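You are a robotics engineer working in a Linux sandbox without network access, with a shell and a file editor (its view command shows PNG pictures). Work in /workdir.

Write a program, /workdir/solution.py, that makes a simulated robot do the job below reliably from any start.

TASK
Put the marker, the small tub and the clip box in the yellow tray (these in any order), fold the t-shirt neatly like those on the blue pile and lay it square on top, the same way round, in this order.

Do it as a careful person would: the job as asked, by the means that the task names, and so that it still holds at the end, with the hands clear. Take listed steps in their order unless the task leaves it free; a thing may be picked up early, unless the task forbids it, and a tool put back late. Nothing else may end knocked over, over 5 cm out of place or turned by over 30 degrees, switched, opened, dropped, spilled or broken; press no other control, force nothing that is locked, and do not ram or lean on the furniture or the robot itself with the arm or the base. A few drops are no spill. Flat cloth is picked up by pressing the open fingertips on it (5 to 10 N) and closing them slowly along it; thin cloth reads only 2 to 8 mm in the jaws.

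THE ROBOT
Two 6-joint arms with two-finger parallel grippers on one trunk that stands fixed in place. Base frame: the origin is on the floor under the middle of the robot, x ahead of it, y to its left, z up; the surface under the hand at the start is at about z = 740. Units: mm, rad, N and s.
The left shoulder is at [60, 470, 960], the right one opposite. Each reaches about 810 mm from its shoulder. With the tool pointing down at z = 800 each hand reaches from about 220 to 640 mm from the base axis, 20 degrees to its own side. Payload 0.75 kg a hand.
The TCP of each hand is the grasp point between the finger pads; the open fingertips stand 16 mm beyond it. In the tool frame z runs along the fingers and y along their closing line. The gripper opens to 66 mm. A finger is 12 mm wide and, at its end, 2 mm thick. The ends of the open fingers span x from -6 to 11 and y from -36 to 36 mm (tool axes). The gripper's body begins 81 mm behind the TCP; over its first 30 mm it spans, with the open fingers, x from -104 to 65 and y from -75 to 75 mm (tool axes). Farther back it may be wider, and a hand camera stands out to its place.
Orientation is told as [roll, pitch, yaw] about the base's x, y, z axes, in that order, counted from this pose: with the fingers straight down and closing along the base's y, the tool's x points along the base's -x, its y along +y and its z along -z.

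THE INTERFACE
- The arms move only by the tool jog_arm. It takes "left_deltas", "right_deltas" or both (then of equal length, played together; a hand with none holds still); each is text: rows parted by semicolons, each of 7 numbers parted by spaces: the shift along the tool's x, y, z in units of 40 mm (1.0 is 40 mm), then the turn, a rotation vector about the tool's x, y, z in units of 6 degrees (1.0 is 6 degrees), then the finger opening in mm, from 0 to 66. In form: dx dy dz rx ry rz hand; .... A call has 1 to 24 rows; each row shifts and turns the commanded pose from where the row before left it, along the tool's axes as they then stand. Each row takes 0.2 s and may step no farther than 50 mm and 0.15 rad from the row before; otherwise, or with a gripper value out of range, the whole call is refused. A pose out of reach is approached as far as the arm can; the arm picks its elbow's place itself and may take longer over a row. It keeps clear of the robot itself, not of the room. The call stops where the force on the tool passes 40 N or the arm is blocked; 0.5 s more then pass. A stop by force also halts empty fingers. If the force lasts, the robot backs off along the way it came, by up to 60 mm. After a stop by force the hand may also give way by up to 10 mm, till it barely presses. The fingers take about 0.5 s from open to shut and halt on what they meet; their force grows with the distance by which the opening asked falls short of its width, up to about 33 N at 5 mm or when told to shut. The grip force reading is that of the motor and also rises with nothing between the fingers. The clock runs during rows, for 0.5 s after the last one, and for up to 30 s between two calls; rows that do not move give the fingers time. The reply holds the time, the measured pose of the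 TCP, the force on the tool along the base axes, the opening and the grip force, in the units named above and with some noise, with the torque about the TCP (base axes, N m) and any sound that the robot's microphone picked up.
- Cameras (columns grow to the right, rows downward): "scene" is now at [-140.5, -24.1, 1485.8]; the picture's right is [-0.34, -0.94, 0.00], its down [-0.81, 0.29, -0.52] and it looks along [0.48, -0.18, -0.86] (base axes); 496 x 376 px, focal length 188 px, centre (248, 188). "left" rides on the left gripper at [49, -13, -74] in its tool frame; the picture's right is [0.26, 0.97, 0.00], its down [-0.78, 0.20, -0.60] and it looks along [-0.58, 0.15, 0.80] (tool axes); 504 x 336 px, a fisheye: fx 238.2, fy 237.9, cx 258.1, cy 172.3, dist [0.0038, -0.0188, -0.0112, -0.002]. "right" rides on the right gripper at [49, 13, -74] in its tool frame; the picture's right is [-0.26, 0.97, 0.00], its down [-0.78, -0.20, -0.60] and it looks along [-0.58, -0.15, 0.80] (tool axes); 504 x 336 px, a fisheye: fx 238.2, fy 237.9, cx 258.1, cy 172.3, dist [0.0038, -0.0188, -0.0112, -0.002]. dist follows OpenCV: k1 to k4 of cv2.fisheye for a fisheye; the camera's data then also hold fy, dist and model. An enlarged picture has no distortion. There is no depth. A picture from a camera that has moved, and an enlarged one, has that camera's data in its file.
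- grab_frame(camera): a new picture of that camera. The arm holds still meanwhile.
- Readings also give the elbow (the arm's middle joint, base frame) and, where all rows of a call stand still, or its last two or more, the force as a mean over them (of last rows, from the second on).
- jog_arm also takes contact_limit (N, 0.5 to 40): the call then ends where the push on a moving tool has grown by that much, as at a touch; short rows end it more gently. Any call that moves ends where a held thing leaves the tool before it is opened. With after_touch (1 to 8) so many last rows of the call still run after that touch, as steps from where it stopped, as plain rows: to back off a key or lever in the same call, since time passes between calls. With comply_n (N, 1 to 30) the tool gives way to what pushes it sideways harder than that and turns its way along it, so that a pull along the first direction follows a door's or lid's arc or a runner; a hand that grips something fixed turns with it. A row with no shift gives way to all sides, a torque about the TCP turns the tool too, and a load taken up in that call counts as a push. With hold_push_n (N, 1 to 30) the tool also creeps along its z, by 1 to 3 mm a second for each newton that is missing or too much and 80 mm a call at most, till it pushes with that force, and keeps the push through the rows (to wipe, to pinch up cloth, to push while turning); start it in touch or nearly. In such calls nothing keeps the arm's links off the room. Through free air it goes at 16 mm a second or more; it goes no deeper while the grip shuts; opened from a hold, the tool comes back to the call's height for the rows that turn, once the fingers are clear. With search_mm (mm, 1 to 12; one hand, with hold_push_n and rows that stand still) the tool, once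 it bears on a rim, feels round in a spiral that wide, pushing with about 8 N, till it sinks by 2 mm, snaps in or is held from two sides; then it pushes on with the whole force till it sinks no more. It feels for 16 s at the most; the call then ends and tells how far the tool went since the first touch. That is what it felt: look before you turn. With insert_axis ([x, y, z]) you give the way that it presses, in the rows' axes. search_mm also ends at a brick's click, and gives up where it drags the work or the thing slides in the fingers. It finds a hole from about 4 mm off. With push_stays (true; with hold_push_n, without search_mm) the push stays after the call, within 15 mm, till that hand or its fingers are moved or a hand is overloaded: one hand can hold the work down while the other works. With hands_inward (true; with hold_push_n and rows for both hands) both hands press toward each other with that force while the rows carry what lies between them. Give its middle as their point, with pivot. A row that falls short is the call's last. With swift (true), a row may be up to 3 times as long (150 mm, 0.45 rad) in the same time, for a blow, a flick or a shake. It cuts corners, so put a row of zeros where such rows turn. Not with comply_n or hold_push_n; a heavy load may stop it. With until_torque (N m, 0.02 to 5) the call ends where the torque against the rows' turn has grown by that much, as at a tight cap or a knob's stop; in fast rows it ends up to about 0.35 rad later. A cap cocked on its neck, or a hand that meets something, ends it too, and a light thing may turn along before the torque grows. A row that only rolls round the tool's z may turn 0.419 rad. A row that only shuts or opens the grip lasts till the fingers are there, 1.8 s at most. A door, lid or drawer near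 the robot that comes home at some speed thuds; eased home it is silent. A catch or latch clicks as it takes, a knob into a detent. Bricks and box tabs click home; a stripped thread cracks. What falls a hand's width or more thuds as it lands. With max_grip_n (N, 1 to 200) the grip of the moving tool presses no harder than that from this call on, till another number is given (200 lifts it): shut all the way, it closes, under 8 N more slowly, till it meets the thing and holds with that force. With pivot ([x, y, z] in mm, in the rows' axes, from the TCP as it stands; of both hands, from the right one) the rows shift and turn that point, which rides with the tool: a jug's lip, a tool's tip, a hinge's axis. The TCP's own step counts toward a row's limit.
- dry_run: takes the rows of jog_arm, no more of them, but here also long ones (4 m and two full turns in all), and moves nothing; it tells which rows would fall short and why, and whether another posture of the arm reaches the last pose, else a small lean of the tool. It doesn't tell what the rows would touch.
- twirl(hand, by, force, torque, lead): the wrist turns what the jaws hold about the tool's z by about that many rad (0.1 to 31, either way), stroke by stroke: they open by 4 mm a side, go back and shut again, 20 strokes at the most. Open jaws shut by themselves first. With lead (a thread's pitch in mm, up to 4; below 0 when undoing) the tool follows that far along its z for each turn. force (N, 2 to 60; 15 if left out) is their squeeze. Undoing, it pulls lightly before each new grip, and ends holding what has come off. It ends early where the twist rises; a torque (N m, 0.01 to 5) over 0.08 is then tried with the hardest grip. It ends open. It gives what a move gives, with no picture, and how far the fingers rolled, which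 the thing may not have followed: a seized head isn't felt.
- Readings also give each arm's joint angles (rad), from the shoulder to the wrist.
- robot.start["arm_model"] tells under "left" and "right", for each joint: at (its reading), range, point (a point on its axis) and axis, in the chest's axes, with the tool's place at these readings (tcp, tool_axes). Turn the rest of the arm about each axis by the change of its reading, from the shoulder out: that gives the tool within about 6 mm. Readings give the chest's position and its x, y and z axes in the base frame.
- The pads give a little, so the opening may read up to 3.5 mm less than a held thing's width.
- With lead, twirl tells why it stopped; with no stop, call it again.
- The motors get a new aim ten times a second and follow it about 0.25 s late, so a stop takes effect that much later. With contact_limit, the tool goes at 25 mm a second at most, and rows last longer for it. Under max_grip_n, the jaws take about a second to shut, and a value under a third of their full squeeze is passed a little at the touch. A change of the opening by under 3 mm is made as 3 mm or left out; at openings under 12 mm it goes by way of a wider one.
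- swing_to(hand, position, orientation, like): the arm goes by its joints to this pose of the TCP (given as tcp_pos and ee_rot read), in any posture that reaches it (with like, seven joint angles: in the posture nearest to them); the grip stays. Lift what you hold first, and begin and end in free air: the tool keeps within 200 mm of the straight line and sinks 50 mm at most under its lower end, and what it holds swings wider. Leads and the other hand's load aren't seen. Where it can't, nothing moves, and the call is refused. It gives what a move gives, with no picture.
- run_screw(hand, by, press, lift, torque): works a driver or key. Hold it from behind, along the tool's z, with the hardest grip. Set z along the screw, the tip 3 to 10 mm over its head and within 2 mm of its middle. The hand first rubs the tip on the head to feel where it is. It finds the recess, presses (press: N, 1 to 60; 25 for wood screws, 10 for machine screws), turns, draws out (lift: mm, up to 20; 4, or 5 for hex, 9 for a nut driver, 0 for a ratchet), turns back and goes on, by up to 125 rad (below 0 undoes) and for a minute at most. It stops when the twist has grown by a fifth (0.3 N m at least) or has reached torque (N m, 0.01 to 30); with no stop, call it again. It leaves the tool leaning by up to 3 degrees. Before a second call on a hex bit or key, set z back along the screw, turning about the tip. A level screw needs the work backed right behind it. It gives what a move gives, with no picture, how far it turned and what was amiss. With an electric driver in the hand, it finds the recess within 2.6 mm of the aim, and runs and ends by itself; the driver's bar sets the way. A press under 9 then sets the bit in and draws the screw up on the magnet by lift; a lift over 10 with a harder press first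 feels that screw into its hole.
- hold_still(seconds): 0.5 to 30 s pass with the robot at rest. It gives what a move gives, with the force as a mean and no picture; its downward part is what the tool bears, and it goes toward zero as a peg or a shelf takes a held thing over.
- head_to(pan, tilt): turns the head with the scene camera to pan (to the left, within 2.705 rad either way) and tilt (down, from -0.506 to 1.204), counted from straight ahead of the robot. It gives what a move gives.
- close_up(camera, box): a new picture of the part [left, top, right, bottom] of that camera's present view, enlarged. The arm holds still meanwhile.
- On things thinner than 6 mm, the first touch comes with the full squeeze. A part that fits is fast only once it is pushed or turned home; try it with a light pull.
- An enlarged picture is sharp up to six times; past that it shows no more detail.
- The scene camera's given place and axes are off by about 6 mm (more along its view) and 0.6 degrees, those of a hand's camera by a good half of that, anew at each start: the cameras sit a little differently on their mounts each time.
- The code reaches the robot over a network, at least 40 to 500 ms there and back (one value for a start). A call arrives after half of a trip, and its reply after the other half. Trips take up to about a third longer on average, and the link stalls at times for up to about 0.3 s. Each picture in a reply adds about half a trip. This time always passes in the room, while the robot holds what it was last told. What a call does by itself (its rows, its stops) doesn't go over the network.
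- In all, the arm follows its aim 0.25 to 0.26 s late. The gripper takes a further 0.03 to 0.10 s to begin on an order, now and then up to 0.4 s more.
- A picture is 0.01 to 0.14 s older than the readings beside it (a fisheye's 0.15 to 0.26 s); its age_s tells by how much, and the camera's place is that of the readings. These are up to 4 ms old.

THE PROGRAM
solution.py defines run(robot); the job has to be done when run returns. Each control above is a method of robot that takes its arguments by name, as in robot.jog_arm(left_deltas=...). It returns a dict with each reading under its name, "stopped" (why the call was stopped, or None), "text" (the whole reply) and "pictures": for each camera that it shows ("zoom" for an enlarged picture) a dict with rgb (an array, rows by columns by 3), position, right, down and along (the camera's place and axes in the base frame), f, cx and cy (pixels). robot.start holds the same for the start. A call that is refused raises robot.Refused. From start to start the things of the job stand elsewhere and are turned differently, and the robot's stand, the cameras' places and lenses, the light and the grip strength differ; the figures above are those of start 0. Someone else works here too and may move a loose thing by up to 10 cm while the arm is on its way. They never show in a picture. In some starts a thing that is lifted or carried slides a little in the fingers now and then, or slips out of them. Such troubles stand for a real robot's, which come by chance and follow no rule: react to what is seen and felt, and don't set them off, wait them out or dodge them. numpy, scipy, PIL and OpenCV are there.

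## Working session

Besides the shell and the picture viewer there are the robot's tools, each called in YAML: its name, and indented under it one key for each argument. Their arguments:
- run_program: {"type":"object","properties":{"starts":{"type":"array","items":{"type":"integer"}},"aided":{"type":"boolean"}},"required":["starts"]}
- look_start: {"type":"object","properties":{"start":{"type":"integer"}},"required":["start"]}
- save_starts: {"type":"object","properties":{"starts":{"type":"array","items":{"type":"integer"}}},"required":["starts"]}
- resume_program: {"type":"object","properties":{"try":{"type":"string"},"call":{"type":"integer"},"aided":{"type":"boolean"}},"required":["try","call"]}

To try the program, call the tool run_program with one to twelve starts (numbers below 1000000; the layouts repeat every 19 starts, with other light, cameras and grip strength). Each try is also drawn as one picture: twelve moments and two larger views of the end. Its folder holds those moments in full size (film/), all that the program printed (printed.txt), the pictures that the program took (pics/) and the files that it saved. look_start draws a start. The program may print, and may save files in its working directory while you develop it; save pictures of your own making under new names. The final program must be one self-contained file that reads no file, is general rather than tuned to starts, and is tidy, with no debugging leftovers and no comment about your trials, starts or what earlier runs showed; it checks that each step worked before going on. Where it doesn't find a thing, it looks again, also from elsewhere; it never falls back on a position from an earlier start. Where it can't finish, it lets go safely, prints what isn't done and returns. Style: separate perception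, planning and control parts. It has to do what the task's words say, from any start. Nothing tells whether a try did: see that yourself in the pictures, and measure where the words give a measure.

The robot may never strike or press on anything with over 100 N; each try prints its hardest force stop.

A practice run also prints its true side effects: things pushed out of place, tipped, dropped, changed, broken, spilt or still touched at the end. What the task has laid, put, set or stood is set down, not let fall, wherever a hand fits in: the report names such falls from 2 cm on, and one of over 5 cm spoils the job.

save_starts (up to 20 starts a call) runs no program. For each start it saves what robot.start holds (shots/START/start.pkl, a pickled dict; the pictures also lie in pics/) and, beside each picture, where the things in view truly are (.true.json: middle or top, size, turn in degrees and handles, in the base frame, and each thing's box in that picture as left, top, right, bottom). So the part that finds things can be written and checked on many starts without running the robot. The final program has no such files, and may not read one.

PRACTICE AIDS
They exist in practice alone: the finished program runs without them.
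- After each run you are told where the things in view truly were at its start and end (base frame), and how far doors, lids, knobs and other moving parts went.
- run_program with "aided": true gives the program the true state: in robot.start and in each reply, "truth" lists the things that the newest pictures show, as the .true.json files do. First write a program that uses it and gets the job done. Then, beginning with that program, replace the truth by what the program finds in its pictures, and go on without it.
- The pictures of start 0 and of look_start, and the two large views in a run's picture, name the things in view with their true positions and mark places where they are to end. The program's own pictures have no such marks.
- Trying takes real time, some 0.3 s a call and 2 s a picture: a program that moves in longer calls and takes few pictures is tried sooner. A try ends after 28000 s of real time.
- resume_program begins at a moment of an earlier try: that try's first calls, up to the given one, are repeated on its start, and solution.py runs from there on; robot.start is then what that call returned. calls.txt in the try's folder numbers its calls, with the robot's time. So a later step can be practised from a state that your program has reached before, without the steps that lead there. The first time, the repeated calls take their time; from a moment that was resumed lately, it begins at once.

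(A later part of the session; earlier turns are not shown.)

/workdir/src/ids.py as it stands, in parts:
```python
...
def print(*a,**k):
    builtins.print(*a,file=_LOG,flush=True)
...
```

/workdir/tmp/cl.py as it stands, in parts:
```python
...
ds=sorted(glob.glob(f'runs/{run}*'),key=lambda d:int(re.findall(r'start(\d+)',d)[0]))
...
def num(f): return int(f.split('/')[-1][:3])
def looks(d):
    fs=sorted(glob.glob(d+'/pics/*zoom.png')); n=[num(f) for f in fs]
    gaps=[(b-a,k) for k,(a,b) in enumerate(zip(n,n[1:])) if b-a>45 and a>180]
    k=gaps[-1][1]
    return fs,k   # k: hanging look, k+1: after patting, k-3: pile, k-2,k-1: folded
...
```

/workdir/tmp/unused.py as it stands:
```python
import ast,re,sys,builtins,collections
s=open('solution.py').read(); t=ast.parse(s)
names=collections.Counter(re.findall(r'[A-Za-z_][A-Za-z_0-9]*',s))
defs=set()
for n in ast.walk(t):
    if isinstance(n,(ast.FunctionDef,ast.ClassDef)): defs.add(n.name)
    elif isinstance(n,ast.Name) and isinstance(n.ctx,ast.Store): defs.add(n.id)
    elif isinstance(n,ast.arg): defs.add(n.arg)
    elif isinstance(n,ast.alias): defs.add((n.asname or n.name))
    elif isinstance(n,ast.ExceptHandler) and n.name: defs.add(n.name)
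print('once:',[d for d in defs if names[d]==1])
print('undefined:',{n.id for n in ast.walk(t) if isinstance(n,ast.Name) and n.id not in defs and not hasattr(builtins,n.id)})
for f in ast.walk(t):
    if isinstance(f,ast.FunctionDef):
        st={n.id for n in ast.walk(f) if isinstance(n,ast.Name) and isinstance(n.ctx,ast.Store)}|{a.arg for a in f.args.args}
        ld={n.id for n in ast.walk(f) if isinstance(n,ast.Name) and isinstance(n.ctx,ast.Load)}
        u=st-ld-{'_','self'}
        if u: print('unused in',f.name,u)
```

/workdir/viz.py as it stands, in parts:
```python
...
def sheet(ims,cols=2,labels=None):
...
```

View /workdir/tmp/a.png

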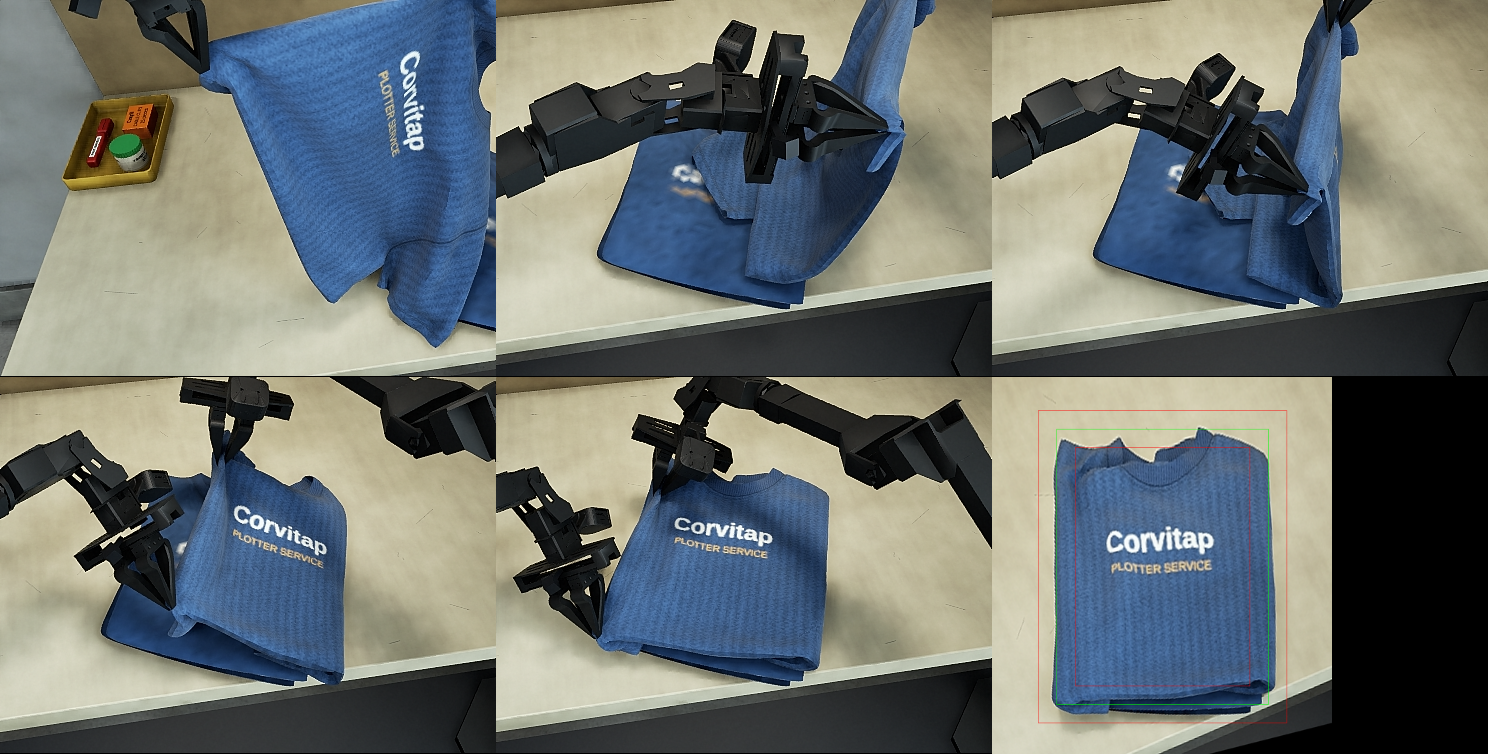

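```bash
cd /workdir && mkdir -p old/p047 && cp p/*.py old/p047/ && ./mk.sh a_base.py b_see.py b1_things.py b2_cloth.py c_plan.py c1_things.py c2_shirt.py d_ctl.py e_steps.py && cp solution.py old/sol047.py && python3 tmp/unused.py; awk 'length>120' solution.py
```

```text
once: []
undefined: set()
```

run_program:
  starts: [155,156,157,158,159,160,161,162,163,164,165,166]

```text
start 155: the program ran to its end; ended at 395 s after 306 calls; force stops 0; side effects: none; picture: runs/047_start155/film.png
truly, at the start (base frame, mm): marker middle [569.0, 117.0, 750.0], turned -92.0 degrees; yellow tray top [346.0, 233.0, 744.0], turned -90.0 degrees; small tub middle [494.0, 239.0, 763.0], turned -80.0 degrees; clip box middle [497.0, 126.0, 754.0], turned -131.0 degrees; work t-shirt middle [543.0, -171.0, 757.0], its own corners (two of the hem, then the upper outer ends) [[769.0, -450.0, 742.0], [291.0, -436.0, 742.0], [457.0, 14.0, 743.0], [637.0, -1.0, 741.0]], the middle of its top edge [566.0, -48.0, 776.0], 49% lying open; yellow tray middle [346.0, 233.0, 755.0], turned -90.0 degrees
truly, at the end (base frame, mm): marker middle [386.0, 237.0, 754.0], turned -90.0 degrees; yellow tray top [345.0, 232.0, 744.0], turned -90.0 degrees; small tub middle [317.0, 288.0, 767.0], turned -87.0 degrees; clip box middle [325.0, 182.0, 758.0], turned -89.0 degrees; work t-shirt middle [582.0, -723.0, 788.0], its own corners (two of the hem, then the upper outer ends) [[687.0, -644.0, 784.0], [694.0, -744.0, 784.0], [645.0, -666.0, 780.0], [656.0, -753.0, 788.0]], the middle of its top edge [773.0, -672.0, 781.0], 32% lying open; yellow tray middle [345.0, 232.0, 755.0], turned -90.0 degrees; folded blue t-shirt middle [604.0, -711.0, 769.0],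 turned -76.0 degrees; folded blue t-shirt middle [616.0, -700.0, 749.0], turned -78.0 degrees

start 156: the program ran to its end; ended at 388 s after 309 calls; force stops 1, the hardest at 42 N; side effects: none; picture: runs/047_start156/film.png
truly, at the start (base frame, mm): marker middle [609.0, 145.0, 750.0], turned -73.0 degrees; yellow tray top [362.0, 210.0, 744.0], turned -90.0 degrees; small tub middle [505.0, 238.0, 763.0], turned -73.0 degrees; clip box middle [497.0, 127.0, 754.0], turned -101.0 degrees; work t-shirt middle [543.0, -171.0, 757.0], its own corners (two of the hem, then the upper outer ends) [[769.0, -450.0, 742.0], [291.0, -436.0, 742.0], [457.0, 14.0, 743.0], [637.0, -1.0, 741.0]], the middle of its top edge [566.0, -48.0, 776.0], 49% lying open; yellow tray middle [362.0, 210.0, 755.0], turned -90.0 degrees
truly, at the end (base frame, mm): marker middle [404.0, 212.0, 754.0], turned -90.0 degrees; yellow tray top [366.0, 210.0, 744.0], turned -89.0 degrees; small tub middle [338.0, 266.0, 767.0], turned -85.0 degrees; clip box middle [345.0, 158.0, 758.0], turned -89.0 degrees; work t-shirt middle [554.0, -733.0, 789.0], its own corners (two of the hem, then the upper outer ends) [[668.0, -608.0, 784.0], [642.0, -716.0, 788.0], [616.0, -681.0, 780.0], [635.0, -759.0, 790.0]], the middle of its top edge [741.0, -681.0, 781.0], 31% lying open; yellow tray middle [366.0, 210.0, 755.0], turned -89.0 degrees; folded blue t-shirt middle [565.0, -724.0, 769.0], turned -78.0 degrees; folded blue t-shirt middle [578.0, -711.0, 749.0], turned -81.0 degrees

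start 157: the program ran to its end; ended at 360 s after 290 calls; force stops 0; side effects: none; picture: runs/047_start157/film.png
truly, at the start (base frame, mm): marker middle [654.0, 100.0, 750.0], turned -79.0 degrees; yellow tray top [372.0, 147.0, 744.0], turned -89.0 degrees; small tub middle [512.0, 208.0, 763.0], turned -58.0 degrees; clip box middle [518.0, 118.0, 754.0], turned -90.0 degrees; work t-shirt middle [543.0, -171.0, 757.0], its own corners (two of the hem, then the upper outer ends) [[769.0, -450.0, 742.0], [291.0, -436.0, 742.0], [457.0, 14.0, 743.0], [637.0, -1.0, 741.0]], the middle of its top edge [566.0, -48.0, 776.0], 49% lying open; yellow tray middle [372.0, 147.0, 755.0], turned -89.0 degrees
truly, at the end (base frame, mm): marker middle [412.0, 154.0, 754.0], turned -90.0 degrees; yellow tray top [371.0, 148.0, 744.0], turned -88.0 degrees; small tub middle [343.0, 201.0, 767.0], turned -70.0 degrees; clip box middle [351.0, 102.0, 758.0], turned -89.0 degrees; work t-shirt middle [541.0, -708.0, 788.0], its own corners (two of the hem, then the upper outer ends) [[691.0, -673.0, 781.0], [632.0, -755.0, 788.0], [602.0, -675.0, 780.0], [606.0, -766.0, 790.0]], the middle of its top edge [733.0, -724.0, 781.0], 31% lying open; folded blue t-shirt middle [552.0, -709.0, 769.0], turned -97.0 degrees; folded blue t-shirt middle [568.0, -715.0, 749.0], turned -99.0 degrees; yellow tray middle [371.0, 148.0, 755.0], turned -88.0 degrees

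start 158: the program ran to its end; ended at 351 s after 290 calls; force stops 0; side effects: none; picture: runs/047_start158/film.png
truly, at the start (base frame, mm): marker middle [624.0, 192.0, 750.0], turned -71.0 degrees; yellow tray top [365.0, 190.0, 744.0], turned -90.0 degrees; small tub middle [505.0, 253.0, 763.0], turned -78.0 degrees; clip box middle [510.0, 139.0, 754.0], turned -102.0 degrees; work t-shirt middle [543.0, -171.0, 757.0], its own corners (two of the hem, then the upper outer ends) [[769.0, -450.0, 742.0], [291.0, -436.0, 742.0], [457.0, 14.0, 743.0], [637.0, -1.0, 741.0]], the middle of its top edge [566.0, -48.0, 776.0], 49% lying open; yellow tray middle [365.0, 190.0, 755.0], turned -90.0 degrees
truly, at the end (base frame, mm): marker middle [407.0, 191.0, 754.0], turned -91.0 degrees; yellow tray top [364.0, 190.0, 744.0], turned -90.0 degrees; small tub middle [341.0, 242.0, 767.0], turned -96.0 degrees; clip box middle [342.0, 143.0, 758.0], turned -89.0 degrees; work t-shirt middle [580.0, -753.0, 788.0], its own corners (two of the hem, then the upper outer ends) [[691.0, -668.0, 783.0], [703.0, -766.0, 781.0], [625.0, -703.0, 780.0], [657.0, -784.0, 788.0]], the middle of its top edge [764.0, -695.0, 781.0], 32% lying open; yellow tray middle [364.0, 190.0, 755.0], turned -90.0 degrees; folded blue t-shirt middle [601.0, -740.0, 769.0], turned -76.0 degrees; folded blue t-shirt middle [613.0, -731.0, 749.0], turned -78.0 degrees

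start 159: the program ran to its end; ended at 365 s after 291 calls; force stops 0; side effects: none; picture: runs/047_start159/film.png
truly, at the start (base frame, mm): marker middle [575.0, 169.0, 750.0], turned -88.0 degrees; yellow tray top [344.0, 221.0, 744.0], turned -91.0 degrees; small tub middle [502.0, 232.0, 763.0], turned -48.0 degrees; clip box middle [497.0, 105.0, 754.0], turned -74.0 degrees; work t-shirt middle [543.0, -171.0, 757.0], its own corners (two of the hem, then the upper outer ends) [[769.0, -450.0, 742.0], [291.0, -436.0, 742.0], [457.0, 14.0, 743.0], [637.0, -1.0, 741.0]], the middle of its top edge [566.0, -48.0, 776.0], 49% lying open; yellow tray middle [344.0, 221.0, 755.0], turned -91.0 degrees
truly, at the end (base frame, mm): marker middle [378.0, 225.0, 754.0], turned -91.0 degrees; yellow tray top [341.0, 221.0, 744.0], turned -90.0 degrees; small tub middle [311.0, 278.0, 767.0], turned -55.0 degrees; clip box middle [319.0, 176.0, 758.0], turned -90.0 degrees; work t-shirt middle [520.0, -760.0, 789.0], its own corners (two of the hem, then the upper outer ends) [[625.0, -730.0, 784.0], [644.0, -811.0, 788.0], [577.0, -717.0, 780.0], [582.0, -815.0, 788.0]], the middle of its top edge [712.0, -783.0, 781.0], 30% lying open; yellow tray middle [341.0, 221.0, 755.0], turned -90.0 degrees; folded blue t-shirt middle [539.0, -758.0, 769.0], turned -93.0 degrees; folded blue t-shirt middle [556.0, -761.0, 749.0], turned -96.0 degrees

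start 160: the program ran to its end; ended at 439 s after 288 calls; force stops 0; side effects: none; picture: runs/047_start160/film.png
truly, at the start (base frame, mm): marker middle [607.0, 118.0, 750.0], turned -75.0 degrees; yellow tray top [351.0, 147.0, 744.0], turned -90.0 degrees; small tub middle [510.0, 242.0, 763.0], turned -72.0 degrees; clip box middle [497.0, 83.0, 754.0], turned -129.0 degrees; work t-shirt middle [543.0, -171.0, 757.0], its own corners (two of the hem, then the upper outer ends) [[769.0, -450.0, 742.0], [291.0, -436.0, 742.0], [457.0, 14.0, 743.0], [637.0, -1.0, 741.0]], the middle of its top edge [566.0, -48.0, 776.0], 49% lying open; yellow tray middle [351.0, 147.0, 755.0], turned -90.0 degrees
truly, at the end (base frame, mm): marker middle [387.0, 151.0, 754.0], turned -94.0 degrees; yellow tray top [348.0, 148.0, 744.0], turned -91.0 degrees; small tub middle [322.0, 203.0, 767.0], turned -87.0 degrees; clip box middle [323.0, 102.0, 758.0], turned -93.0 degrees; work t-shirt middle [615.0, -750.0, 788.0], its own corners (two of the hem, then the upper outer ends) [[746.0, -734.0, 783.0], [729.0, -837.0, 783.0], [691.0, -730.0, 780.0], [660.0, -812.0, 785.0]], the middle of its top edge [798.0, -799.0, 781.0], 32% lying open; yellow tray middle [348.0, 148.0, 755.0], turned -91.0 degrees

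start 161: the program ran to its end; ended at 356 s after 287 calls; force stops 0; side effects: none; picture: runs/047_start161/film.png
truly, at the start (base frame, mm): marker middle [611.0, 139.0, 750.0], turned -60.0 degrees; yellow tray top [363.0, 180.0, 744.0], turned -95.0 degrees; small tub middle [508.0, 205.0, 763.0], turned -96.0 degrees; clip box middle [517.0, 125.0, 754.0], turned -87.0 degrees; work t-shirt middle [543.0, -171.0, 757.0], its own corners (two of the hem, then the upper outer ends) [[769.0, -450.0, 742.0], [291.0, -436.0, 742.0], [457.0, 14.0, 743.0], [637.0, -1.0, 741.0]], the middle of its top edge [566.0, -48.0, 776.0], 49% lying open; yellow tray middle [363.0, 180.0, 755.0], turned -95.0 degrees
truly, at the end (base frame, mm): marker middle [396.0, 178.0, 754.0], turned -94.0 degrees; yellow tray top [358.0, 182.0, 744.0], turned -95.0 degrees; small tub middle [332.0, 235.0, 767.0], turned -101.0 degrees; clip box middle [327.0, 137.0, 758.0], turned -94.0 degrees; work t-shirt middle [525.0, -725.0, 788.0], its own corners (two of the hem, then the upper outer ends) [[659.0, -686.0, 782.0], [651.0, -789.0, 781.0], [604.0, -700.0, 780.0], [585.0, -780.0, 789.0]], the middle of its top edge [711.0, -742.0, 781.0], 31% lying open; yellow tray middle [358.0, 182.0, 755.0], turned -95.0 degrees; folded blue t-shirt middle [538.0, -724.0, 769.0], turned -99.0 degrees; folded blue t-shirt middle [553.0, -726.0, 749.0], turned -102.0 degrees

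start 162: the program ran to its end; ended at 399 s after 297 calls; force stops 1, the hardest at 40 N; side effects: none; picture: runs/047_start162/film.png
truly, at the start (base frame, mm): marker middle [663.0, 112.0, 750.0], turned -53.0 degrees; yellow tray top [344.0, 156.0, 744.0], turned -88.0 degrees; small tub middle [493.0, 211.0, 763.0], turned -82.0 degrees; clip box middle [498.0, 64.0, 754.0], turned -114.0 degrees; work t-shirt middle [543.0, -171.0, 757.0], its own corners (two of the hem, then the upper outer ends) [[769.0, -449.0, 742.0], [292.0, -436.0, 742.0], [457.0, 14.0, 743.0], [637.0, 0.0, 741.0]], the middle of its top edge [566.0, -48.0, 776.0], 49% lying open; yellow tray middle [344.0, 156.0, 755.0], turned -88.0 degrees
truly, at the end (base frame, mm): marker middle [385.0, 166.0, 754.0], turned -88.0 degrees; yellow tray top [347.0, 158.0, 744.0], turned -87.0 degrees; small tub middle [316.0, 213.0, 767.0], turned -96.0 degrees; clip box middle [330.0, 112.0, 758.0], turned -87.0 degrees; work t-shirt middle [611.0, -725.0, 789.0], its own corners (two of the hem, then the upper outer ends) [[750.0, -690.0, 790.0], [715.0, -794.0, 783.0], [696.0, -707.0, 780.0], [667.0, -785.0, 793.0]], the middle of its top edge [799.0, -756.0, 781.0], 31% lying open; yellow tray middle [347.0, 158.0, 755.0], turned -87.0 degrees

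start 163: the program ran to its end; ended at 354 s after 309 calls; force stops 0; side effects: none; picture: runs/047_start163/film.png
truly, at the start (base frame, mm): marker middle [648.0, 130.0, 750.0], turned -104.0 degrees; yellow tray top [355.0, 179.0, 744.0], turned -95.0 degrees; small tub middle [510.0, 251.0, 763.0], turned -66.0 degrees; clip box middle [512.0, 145.0, 754.0], turned -102.0 degrees; work t-shirt middle [543.0, -171.0, 757.0], its own corners (two of the hem, then the upper outer ends) [[769.0, -450.0, 742.0], [291.0, -436.0, 742.0], [457.0, 14.0, 743.0], [637.0, -1.0, 741.0]], the middle of its top edge [566.0, -48.0, 776.0], 49% lying open; yellow tray middle [355.0, 179.0, 755.0], turned -95.0 degrees
truly, at the end (base frame, mm): marker middle [390.0, 178.0, 754.0], turned -95.0 degrees; yellow tray top [349.0, 182.0, 744.0], turned -95.0 degrees; small tub middle [325.0, 238.0, 767.0], turned -80.0 degrees; clip box middle [322.0, 140.0, 758.0], turned -96.0 degrees; work t-shirt middle [612.0, -731.0, 788.0], its own corners (two of the hem, then the upper outer ends) [[725.0, -664.0, 784.0], [743.0, -764.0, 781.0], [679.0, -685.0, 780.0], [680.0, -768.0, 787.0]], the middle of its top edge [802.0, -703.0, 781.0], 32% lying open; yellow tray middle [349.0, 182.0, 755.0], turned -95.0 degrees; folded blue t-shirt middle [629.0, -720.0, 769.0], turned -83.0 degrees

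start 164: the program ran to its end; ended at 360 s after 294 calls; force stops 0; side effects: none; picture: runs/047_start164/film.png
truly, at the start (base frame, mm): marker middle [582.0, 180.0, 750.0], turned -80.0 degrees; yellow tray top [341.0, 148.0, 744.0], turned -90.0 degrees; small tub middle [494.0, 215.0, 763.0], turned -68.0 degrees; clip box middle [510.0, 116.0, 754.0], turned -120.0 degrees; work t-shirt middle [543.0, -171.0, 757.0], its own corners (two of the hem, then the upper outer ends) [[769.0, -449.0, 742.0], [292.0, -436.0, 742.0], [457.0, 14.0, 743.0], [637.0, 0.0, 741.0]], the middle of its top edge [566.0, -48.0, 776.0], 49% lying open; yellow tray middle [341.0, 148.0, 755.0], turned -90.0 degrees
truly, at the end (base frame, mm): marker middle [372.0, 154.0, 754.0], turned -90.0 degrees; yellow tray top [334.0, 151.0, 744.0], turned -90.0 degrees; small tub middle [309.0, 204.0, 767.0], turned -83.0 degrees; clip box middle [313.0, 108.0, 758.0], turned -89.0 degrees; work t-shirt middle [592.0, -753.0, 788.0], its own corners (two of the hem, then the upper outer ends) [[680.0, -699.0, 784.0], [722.0, -779.0, 781.0], [639.0, -698.0, 780.0], [671.0, -777.0, 787.0]], the middle of its top edge [783.0, -720.0, 781.0], 31% lying open; yellow tray middle [334.0, 151.0, 755.0], turned -90.0 degrees; folded blue t-shirt middle [613.0, -744.0, 769.0], turned -78.0 degrees

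start 165: the program ran to its end; ended at 368 s after 284 calls; force stops 0; side effects: none; picture: runs/047_start165/film.png
truly, at the start (base frame, mm): marker middle [649.0, 169.0, 750.0], turned -111.0 degrees; yellow tray top [356.0, 181.0, 744.0], turned -93.0 degrees; small tub middle [513.0, 242.0, 763.0], turned -96.0 degrees; clip box middle [493.0, 75.0, 754.0], turned -129.0 degrees; work t-shirt middle [543.0, -171.0, 757.0], its own corners (two of the hem, then the upper outer ends) [[769.0, -449.0, 742.0], [292.0, -436.0, 742.0], [457.0, 14.0, 743.0], [637.0, 0.0, 741.0]], the middle of its top edge [566.0, -48.0, 776.0], 49% lying open; yellow tray middle [356.0, 181.0, 755.0], turned -93.0 degrees
truly, at the end (base frame, mm): marker middle [398.0, 176.0, 754.0], turned -91.0 degrees; yellow tray top [360.0, 178.0, 744.0], turned -92.0 degrees; small tub middle [335.0, 231.0, 767.0], turned -107.0 degrees; clip box middle [336.0, 133.0, 758.0], turned -92.0 degrees; work t-shirt middle [468.0, -742.0, 788.0], its own corners (two of the hem, then the upper outer ends) [[590.0, -655.0, 785.0], [562.0, -739.0, 783.0], [513.0, -682.0, 780.0], [549.0, -772.0, 788.0]], the middle of its top edge [666.0, -713.0, 781.0], 32% lying open; folded blue t-shirt middle [488.0, -737.0, 769.0], turned -82.0 degrees; yellow tray middle [360.0, 178.0, 755.0], turned -92.0 degrees; folded blue t-shirt middle [502.0, -726.0, 749.0], turned -84.0 degrees

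start 166: the program ran to its end; ended at 365 s after 300 calls; force stops 0; side effects: tee pile was pushed out of place; picture: runs/047_start166/film.png
truly, at the start (base frame, mm): marker middle [619.0, 189.0, 750.0], turned -68.0 degrees; yellow tray top [376.0, 238.0, 744.0], turned -91.0 degrees; small tub middle [513.0, 254.0, 763.0], turned -90.0 degrees; clip box middle [504.0, 75.0, 754.0], turned -117.0 degrees; work t-shirt middle [543.0, -171.0, 757.0], its own corners (two of the hem, then the upper outer ends) [[769.0, -449.0, 742.0], [292.0, -436.0, 742.0], [457.0, 14.0, 743.0], [637.0, 0.0, 741.0]], the middle of its top edge [566.0, -48.0, 776.0], 49% lying open
truly, at the end (base frame, mm): marker middle [412.0, 239.0, 754.0], turned -90.0 degrees; yellow tray top [374.0, 239.0, 744.0], turned -90.0 degrees; small tub middle [348.0, 291.0, 767.0], turned -95.0 degrees; clip box middle [349.0, 192.0, 758.0], turned -88.0 degrees; work t-shirt middle [620.0, -721.0, 788.0], its own corners (two of the hem, then the upper outer ends) [[754.0, -675.0, 784.0], [719.0, -755.0, 790.0], [691.0, -694.0, 780.0], [669.0, -783.0, 789.0]], the middle of its top edge [815.0, -746.0, 781.0], 31% lying open; yellow tray middle [374.0, 239.0, 755.0], turned -90.0 degrees; folded blue t-shirt middle [655.0, -654.0, 749.0], turned -90.0 degrees; folded blue t-shirt middle [638.0, -709.0, 769.0], turned -100.0 degrees
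```

```bash
cd /workdir; r=$(ls -d runs/*start166 | tail -1 | cut -c6-8); echo $r; for d in runs/${r}_*; do echo $d $(cat $d/printed.txt); done; python3 tmp/cl.py $r
```

```text
047
runs/047_start155
runs/047_start156
runs/047_start157
runs/047_start158
runs/047_start159
runs/047_start160
runs/047_start161
runs/047_start162
runs/047_start163
runs/047_start164
runs/047_start165
runs/047_start166
155 left 133 149 right -132 -152 far [34, 23, 16, 23, 27, 27, 20, 24, 35] near [380, 381, 376, 379, 380, 381, 382, 381, 379] print [([-9.0, -17.0], np.float64(-1.6))]
156 left 138 145 right -146 -149 far [29, 26, 15, 17, 18, 15, 10, 15, 17] near [371, 375, 378, 381, 383, 384, 384, 384, 373] print [([15.0, -27.0], np.float64(4.6))]
157 left 145 153 right -146 -151 far [10, 14, 13, 14, 16, 14, 8, 17, 25] near [373, 378, 379, 383, 385, 386, 387, 386, 376] print [([-1.0, -23.0], np.float64(-2.0))]
158 left 134 150 right -145 -156 far [37, 25, 18, 26, 29, 27, 19, 24, 33] near [373, 375, 378, 381, 382, 384, 385, 385, 376] print [([-12.0, -13.0], np.float64(-3.0))]
159 left 124 147 right -135 -151 far [34, 22, 14, 20, 28, 31, 29, 17, 31] near [370, 369, 370, 373, 375, 377, 378, 378, 368] print [([-13.0, -20.0], np.float64(-3.3))]
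160 left 132 153 right -156 -160 far [0, 14, 8, 14, 14, 11, 6, 12, 17] near [374, 378, 382, 384, 387, 388, 389, 389, 379] print [([-13.0, -21.0], np.float64(-1.0))]
161 left 140 144 right -146 -154 far [32, 25, 18, 25, 25, 21, 12, 21, 24] near [370, 374, 377, 380, 381, 383, 383, 383, 374] print [([1.0, -20.0], np.float64(0.1))]
162 left 136 148 right -148 -154 far [22, 13, 9, 13, 12, 7, 0, 12, 13] near [372, 375, 379, 382, 384, 385, 386, 386, 377] print [([6.0, -24.0], np.float64(1.9))]
163 left 139 150 right -151 -157 far [30, 17, 14, 21, 22, 19, 9, 15, 22] near [377, 381, 379, 381, 382, 383, 385, 385, 381] print [([-13.0, -17.0], np.float64(-2.3))]
164 left 132 155 right -142 -157 far [31, 33, 24, 26, 24, 26, 22, 10, 31] near [375, 379, 382, 384, 385, 387, 387, 387, 383] print [([-39.0, -16.0], np.float64(-8.6))]
165 left 138 148 right -141 -151 far [13, 8, 0, 15, 20, 22, 18, 15, 31] near [366, 371, 375, 377, 379, 381, 382, 382, 377] print [([-9.0, -16.0], np.float64(-0.9))]
166 left 129 146 right -142 -150 far [12, 23, 17, 16, 19, 17, 13, 17, 21] near [364, 368, 371, 374, 376, 378, 378, 379, 368] print [([10.0, -26.0], np.float64(2.5))]
```

View /workdir/tmp/b.png

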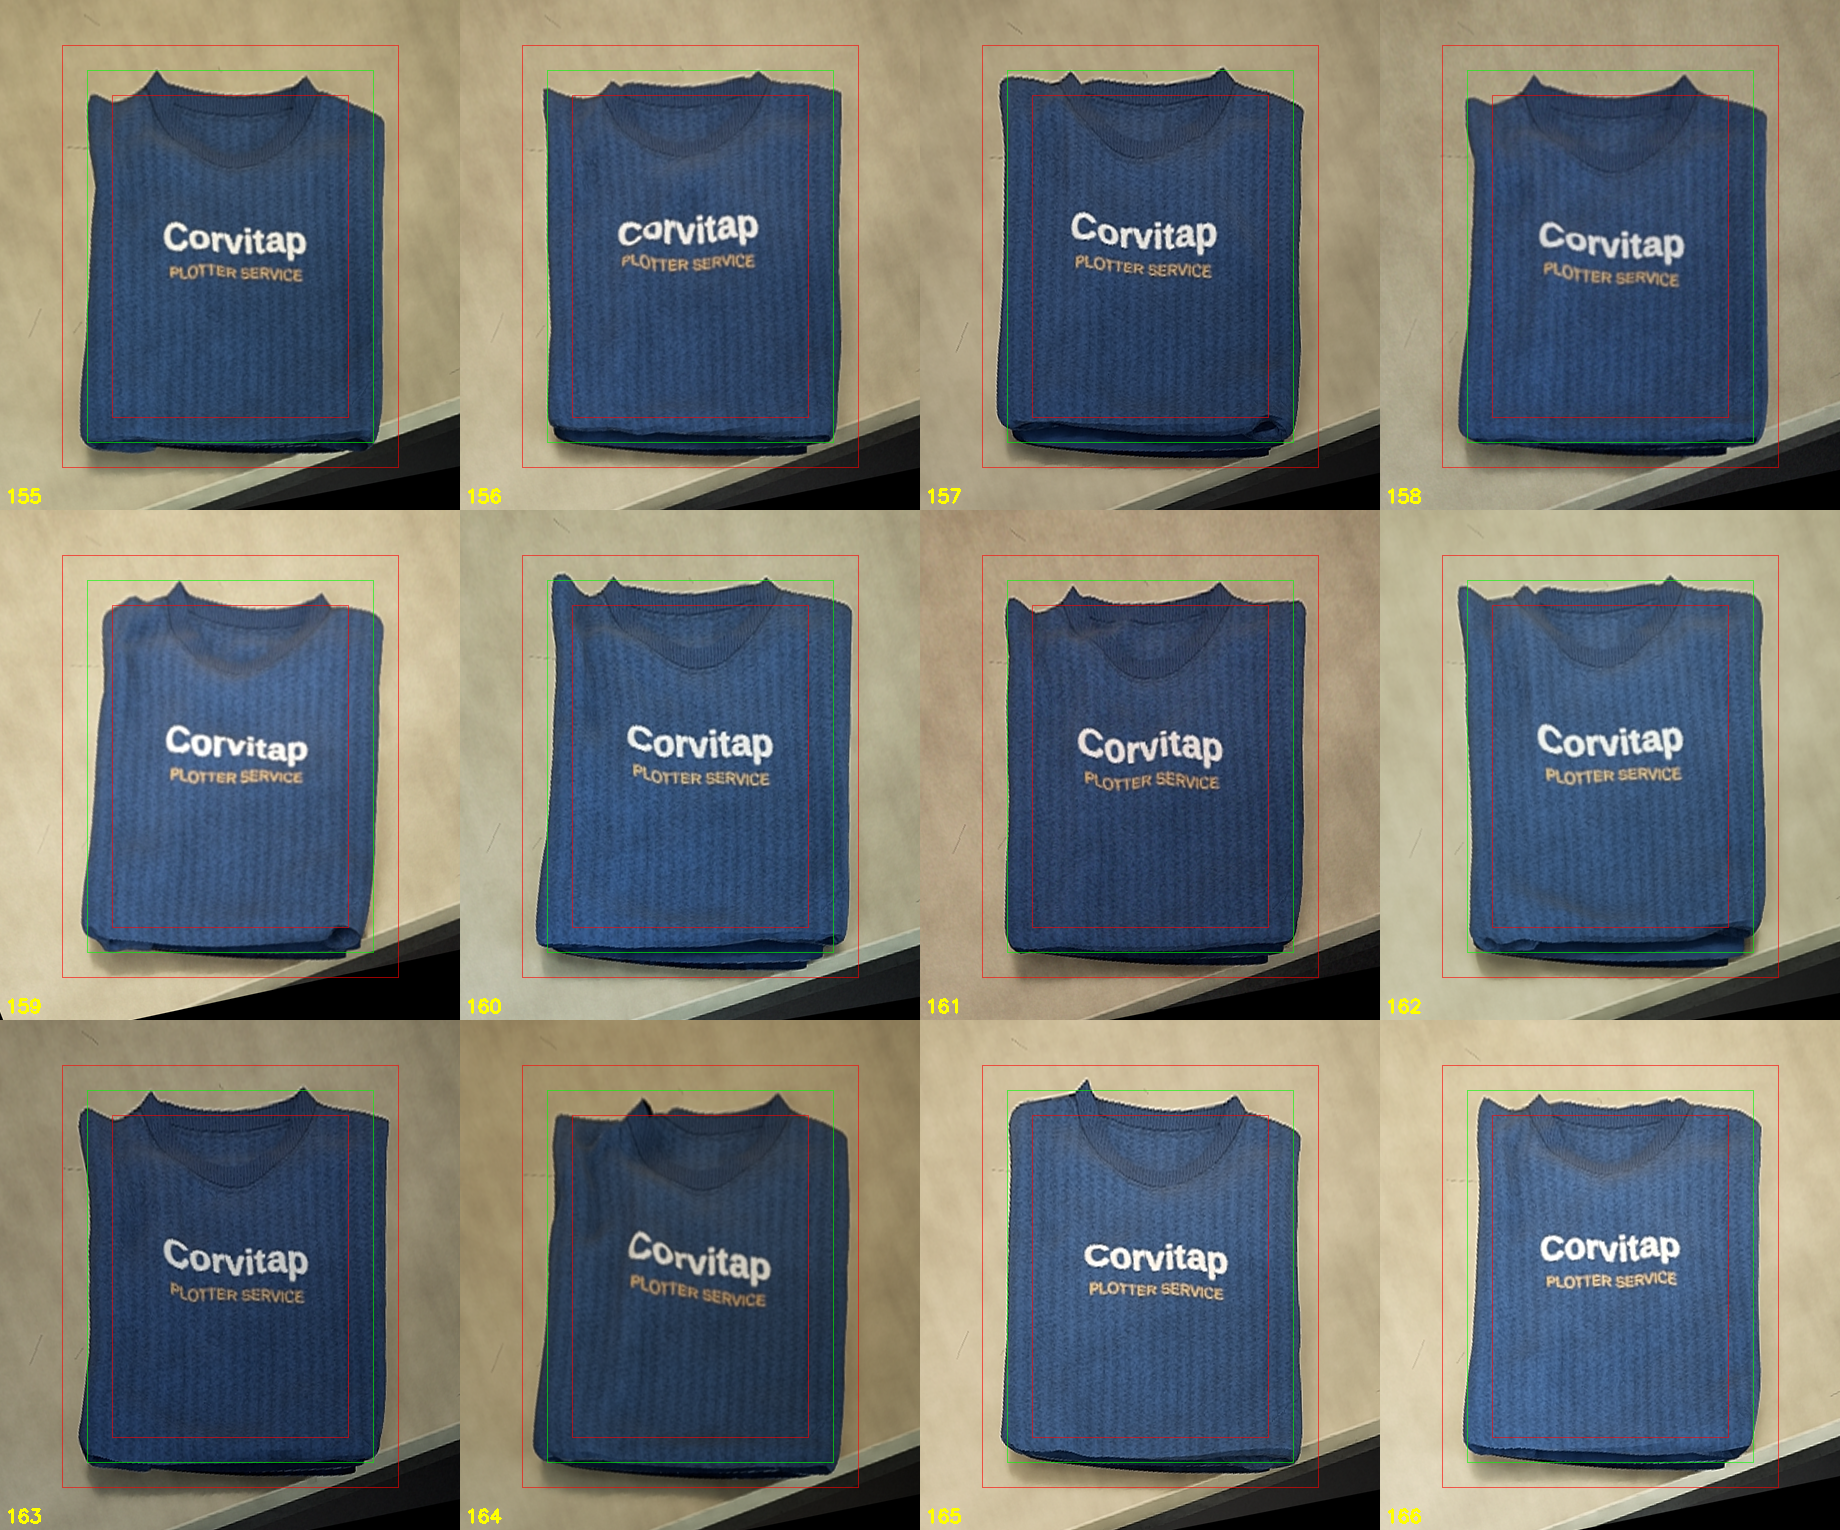

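```bash
cd /workdir && python3 - <<'EOF'
import sys; sys.path.insert(0,'.'); sys.argv=['x','047','166']; sys.path.insert(0,'tmp')
from cl import *
fs,k=looks(ds[0]); print([num(f) for f in fs[k:]])
ims=[cv2.imread(f) for f in fs[k+1:k+9]]
cv2.imwrite('tmp/a.png',sheet(ims,4,[num(f) for f in fs[k+1:k+9]]))
EOF
tail -75 runs/047_start166/calls.txt | awk '{printf "%s:%s:%s ", $1,$2,substr($4,1,1)}'; echo; grep -n -A14 "Pile.push" runs/042_start132/log.txt | cut -c1-200 | head -70
```

```text
[227, 280, 281, 291, 299, 307, 317, 318, 319, 320, 321, 336, 337, 338]
226:278.2:j 227:279.4:j 228:280.2:s 229:281.2:j 230:282.4:j 231:283.2:j 232:284.1:j 233:285.1:j 234:286.5:j 235:287.3:j 236:288.4:j 237:289.3:s 238:290.3:j 239:291.6:j 240:292.6:j 241:293.9:j 242:294.7:j 243:295.9:j 244:296.7:s 245:298.2:j 246:298.3:c 247:298.5:c 248:300.5:j 249:301.7:j 250:302.5:j 251:303.4:j 252:304.2:j 253:306.4:j 254:308.0:j 255:309.8:j 256:309.9:c 257:311.9:j 258:313.1:j 259:314.1:j 260:317.5:j 261:319.1:j 262:320.9:j 263:320.9:c 264:323.2:j 265:324.4:j 266:325.4:j 267:326.2:j 268:329.6:j 269:331.2:j 270:333.0:j 271:333.0:c 272:335.2:j 273:336.4:j 274:337.2:j 275:338.0:j 276:339.0:j 277:342.4:j 278:344.0:j 279:346.2:j 280:346.3:c 281:346.6:c 282:346.8:c 283:347.0:c 284:347.2:c 285:349.0:j 286:350.0:j 287:351.0:j 288:351.1:g 289:352.0:j 290:352.8:j 291:353.9:j 292:354.9:j 293:358.5:j 294:359.5:j 295:361.3:j 296:362.7:j 297:364.1:j 298:364.2:c 299:364.4:c 300:364.7:c 
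276:## Pile.push (left, (F(426,-40;-19.0), F(414,-53;-16.1), F(403,-66;-13.3), F(393,-80;-10.4), F(384,-94;-7.5), F(375,-108;-4.7), F(367,-124;-1.8))) call 252 t 305.2 real 2099
277-  #253 t=307.7 r=2101 n=6 {'swift': True} L[444.  14. 913.] e[ 2.  7. -7.] a[1. 1. 0.] F[-6.  6. -1.] w66.1 
278-  #254 t=309.0 r=2102 n=3 {} L[439.   3. 786.] e[-1.  3.  1.] a[ 1.  1. -0.] F[ 1. -1.  2.] w66.1 
279-  #255 t=310.0 r=2103 n=2 {} L[436.   4. 749.] e[-3.  6. -2.] a[ 1.  1. -0.] F[-4.  5.  2.] w66.1 
280-  #256 t=310.9 r=2103 n=1 {} L[439.  -2. 750.] e[ 0.  0. -1.] a[0. 0. 0.] F[-4.  3.  1.] w66.1 
281-  #257 t=313.3 r=2148 n=8 {} L[ 371. -121.  746.] e[ 4.  3. -4.] a[0. 0. 0.] F[-5. 10.  2.] w66.1 
282-  #258 t=315.0 r=2154 n=5 {} L[368. -83. 904.] e[ -1.  -5. -26.] a[ 2.  1. -0.] F[ 0.  0. -2.] w66.1 
283-=> push None
284-## Pile.find ([ 430.5 -268.5]) call 258 t 315.0 real 2154
285-  #259 t=316.9 r=2156 n=6 {'swift': True} L[345. 471. 971.] e[ 5. -9. -9.] a[-0.  1. -1.] F[ 4.  1. -0.] w66.1 
286-=> find F(431,-274;0.8)
287-PILE [([434.0, -271.0, 769.0], 1.0), ([451.0, -267.0, 749.0], -2.0)]
288:## Pile.push (right, (F(383,-131;0.8), F(374,-162;5.1), F(368,-193;9.3), F(363,-224;13.6), F(361,-256;17.9), F(361,-288;22.1), F(364,-320;26.4))) call 260 t 316.9 real 2157
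289-  #261 t=319.3 r=2159 n=5 {'swift': True} R[382. -80. 919.] e[-1.  1. -1.] a[-0.  1.  0.] F[-5. -9. -1.] w65.9 
290-  #262 t=320.7 r=2160 n=3 {} R[379. -87. 787.] e[-4.  2.  2.] a[-0.  0.  0.] F[ 0. -1.  2.] w65.9 
291-  #263 t=321.5 r=2161 n=1 {} R[382. -92. 783.] e[-1. -2. -2.] a[-1.  1. -0.] F[-5. -7.  2.] w65.9 
292-  #264 t=322.6 r=2162 n=2 {} R[384. -92. 751.] e[ 1. -0. -0.] a[0. 0. 0.] F[0. 2. 2.] w65.9 
293-  #265 t=326.0 r=2234 n=14 {} R[ 370. -319.  748.] e[ 6.  1. -2.] a[ 0. -1. -0.] F[ 2.  4. 10.] w65.9 
294-  #266 t=327.7 r=2242 n=5 {} R[ 346. -286.  916.] e[  2.  -7. -14.] a[-2.  1. -0.] F[ 0. -0. -2.] w65.9 
295-=> push None
296-## Pile.find ([ 468.6 -427.5]) call 266 t 327.7 real 2242
297-  #267 t=329.6 r=2244 n=6 {'swift': True} R[ 136. -713. 1065.] e[ 6.  7. -5.] a[0. 0. 0.] F[-1.  2. -1.] w65.9 
298-=> find F(470,-442;27.2)
299-PILE []
300:## Pile.push (right, (F(413,-310;27.2), F(427,-332;26.3), F(440,-354;25.4), F(453,-376;24.4), F(466,-398;23.5), F(478,-421;22.6), F(490,-444;21.7))) call 268 t 329.6 real 2246
301-  #269 t=332.1 r=2249 n=7 {'swift': True} R[ 381. -272.  918.] e[-9. -7. -2.] a[ 0.  1. -0.] F[-2. -2. -0.] w65.9 
302-  #270 t=333.3 r=2250 n=3 {} R[ 391. -270.  788.] e[-4.  2.  3.] a[-0.  1. -0.] F[0. 0. 2.] w65.9 
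303-  #271 t=334.2 r=2251 n=1 {} R[ 394. -273.  784.] e[ 0. -1. -1.] a[ 0. -0.  0.] F[0. 1. 2.] w65.9 
304-  #272 t=335.2 r=2252 n=2 {} R[ 395. -275.  749.] e[ 0. -1. -2.] a[ 0. -0.  0.] F[2. 1. 2.] w65.9 
305-  #273 t=336.6 r=2257 n=14 {} R[ 406. -297.  747.] e[0. 0. 0.] a[0. 0. 0.] F[-0. -4.  5.] w65.9 stopped in row 4 (right hand): the force on the tool passed its limit at 40 N (the readings are from
306-  #274 t=338.4 r=2263 n=5 {} R[ 384. -254.  924.] e[-5.  1. -3.] a[-0.  1. -1.] F[-0. -1. -2.] w65.9 
307-=> push None
308-## Pile.find ([ 532.8 -580.8]) call 274 t 338.4 real 2263
309-  #275 t=340.3 r=2264 n=6 {'swift': True} R[ 122. -706. 1058.] e[ -8.  14. -12.] a[ 1. -1. -0.] F[-2.  3. -2.] w65.9 
310-=> find F(470,-443;27.5)
311-PILE []
312:## Pile.push (right, (F(414,-311;27.5), F(428,-332;26.5), F(441,-354;25.5), F(454,-376;24.5), F(467,-399;23.5), F(479,-421;22.5), F(491,-444;21.5))) call 276 t 340.3 real 2266
313-  #277 t=342.8 r=2268 n=7 {'swift': True} R[ 381. -266.  926.] e[-10.   1.   6.] a[ 1. -0. -0.] F[-2. -2.  0.] w65.9 
314-  #278 t=344.1 r=2270 n=3 {} R[ 395. -265.  793.] e[0. 9. 8.] a[ 1. -1. -1.] F[0. 0. 1.] w65.9 
315-  #279 t=344.9 r=2271 n=1 {} R[ 395. -274.  784.] e[ 0. -0. -1.] a[ 0. -0.  0.] F[0. 1. 2.] w65.9 
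316-  #280 t=346.1 r=2272 n=2 {} R[ 396. -277.  751.] e[ 0. -2. -0.] a[0. 0. 0.] F[-0.  0.  2.] w65.9 
317-  #281 t=349.6 r=2329 n=14 {} R[ 489. -442.  748.] e[-2.  2. -2.] a[0. 0. 0.] F[-5. -0.  3.] w65.9 
318-  #282 t=351.3 r=2334 n=5 {} R[ 469. -407.  910.] e[ -6.  -5. -20.] a[-1.  2.  0.] F[ 0. -0. -3.] w65.9 
319-=> push None
320-## Pile.find ([ 533.2 -581.3]) call 282 t 351.3 real 2334
321-  #283 t=352.9 r=2336 n=5 {'swift': True} R[ 122. -715. 1062.] e[-8.  5. -8.] a[ 1. -1.  0.] F[-2.  3. -3.] w65.9 
322-=> find F(537,-586;23.2)
323-PILE []
324:## Pile.push (right, (F(517,-439;23.2), F(535,-461;19.8), F(551,-484;16.4), F(566,-508;13.0), F(580,-533;9.6), F(592,-558;6.2), F(603,-584;2.8))) call 284 t 352.9 real 2337
325-  #285 t=355.3 r=2339 n=6 {'swift': True} R[ 493. -387.  922.] e[-5.  6.  2.] a[ 1. -0. -0.] F[-5. -2. -1.] w65.9 
326-  #286 t=356.6 r=2340 n=3 {} R[ 500. -393.  794.] e[-1.  7.  9.] a[ 1. -1. -0.] F[1. 1. 2.] w65.9 
327-  #287 t=357.4 r=2341 n=1 {} R[ 500. -401.  783.] e[-1. -0. -2.] a[-0. -0.  0.] F[-2. -2.  1.] w65.9 
328-  #288 t=358.4 r=2342 n=2 {} R[ 498. -402.  750.] e[-3.  0. -1.] a[-0.  0.  0.] F[-3. -1.  1.] w65.9 
329-  #289 t=359.3 r=2343 n=1 {} R[ 501. -402.  749.] e[-1.  0. -2.] a[-0. -0. -0.] F[-4. -1.  2.] w65.9 
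330-  #290 t=362.8 r=2401 n=14 {} R[ 604. -576.  746.] e[ 1.  8. -4.] a[ 1. -0.  0.] F[-5.  2.  2.] w65.9 
331-  #291 t=364.4 r=2408 n=5 {} R[ 600. -541.  902.] e[ -1.  -2. -28.] a[ 0.  2. -0.] F[ 0.  2. -3.] w65.9 
332-=> push None
333-## Pile.find ([ 570.1 -729. ]) call 291 t 364.4 real 2408
334-  #292 t=366.3 r=2410 n=6 {'swift': True} R[ 127. -712. 1058.] e[ -3.   8. -12.] a[ 1. -1. -0.] F[-0.  3. -3.] w65.9 
335-=> find F(573,-728;5.0)
336-PILE []
337-=> put_back None
338-## Tidying.slide (F(364,162;7.4)) call 294 t 366.3 real 2412
```

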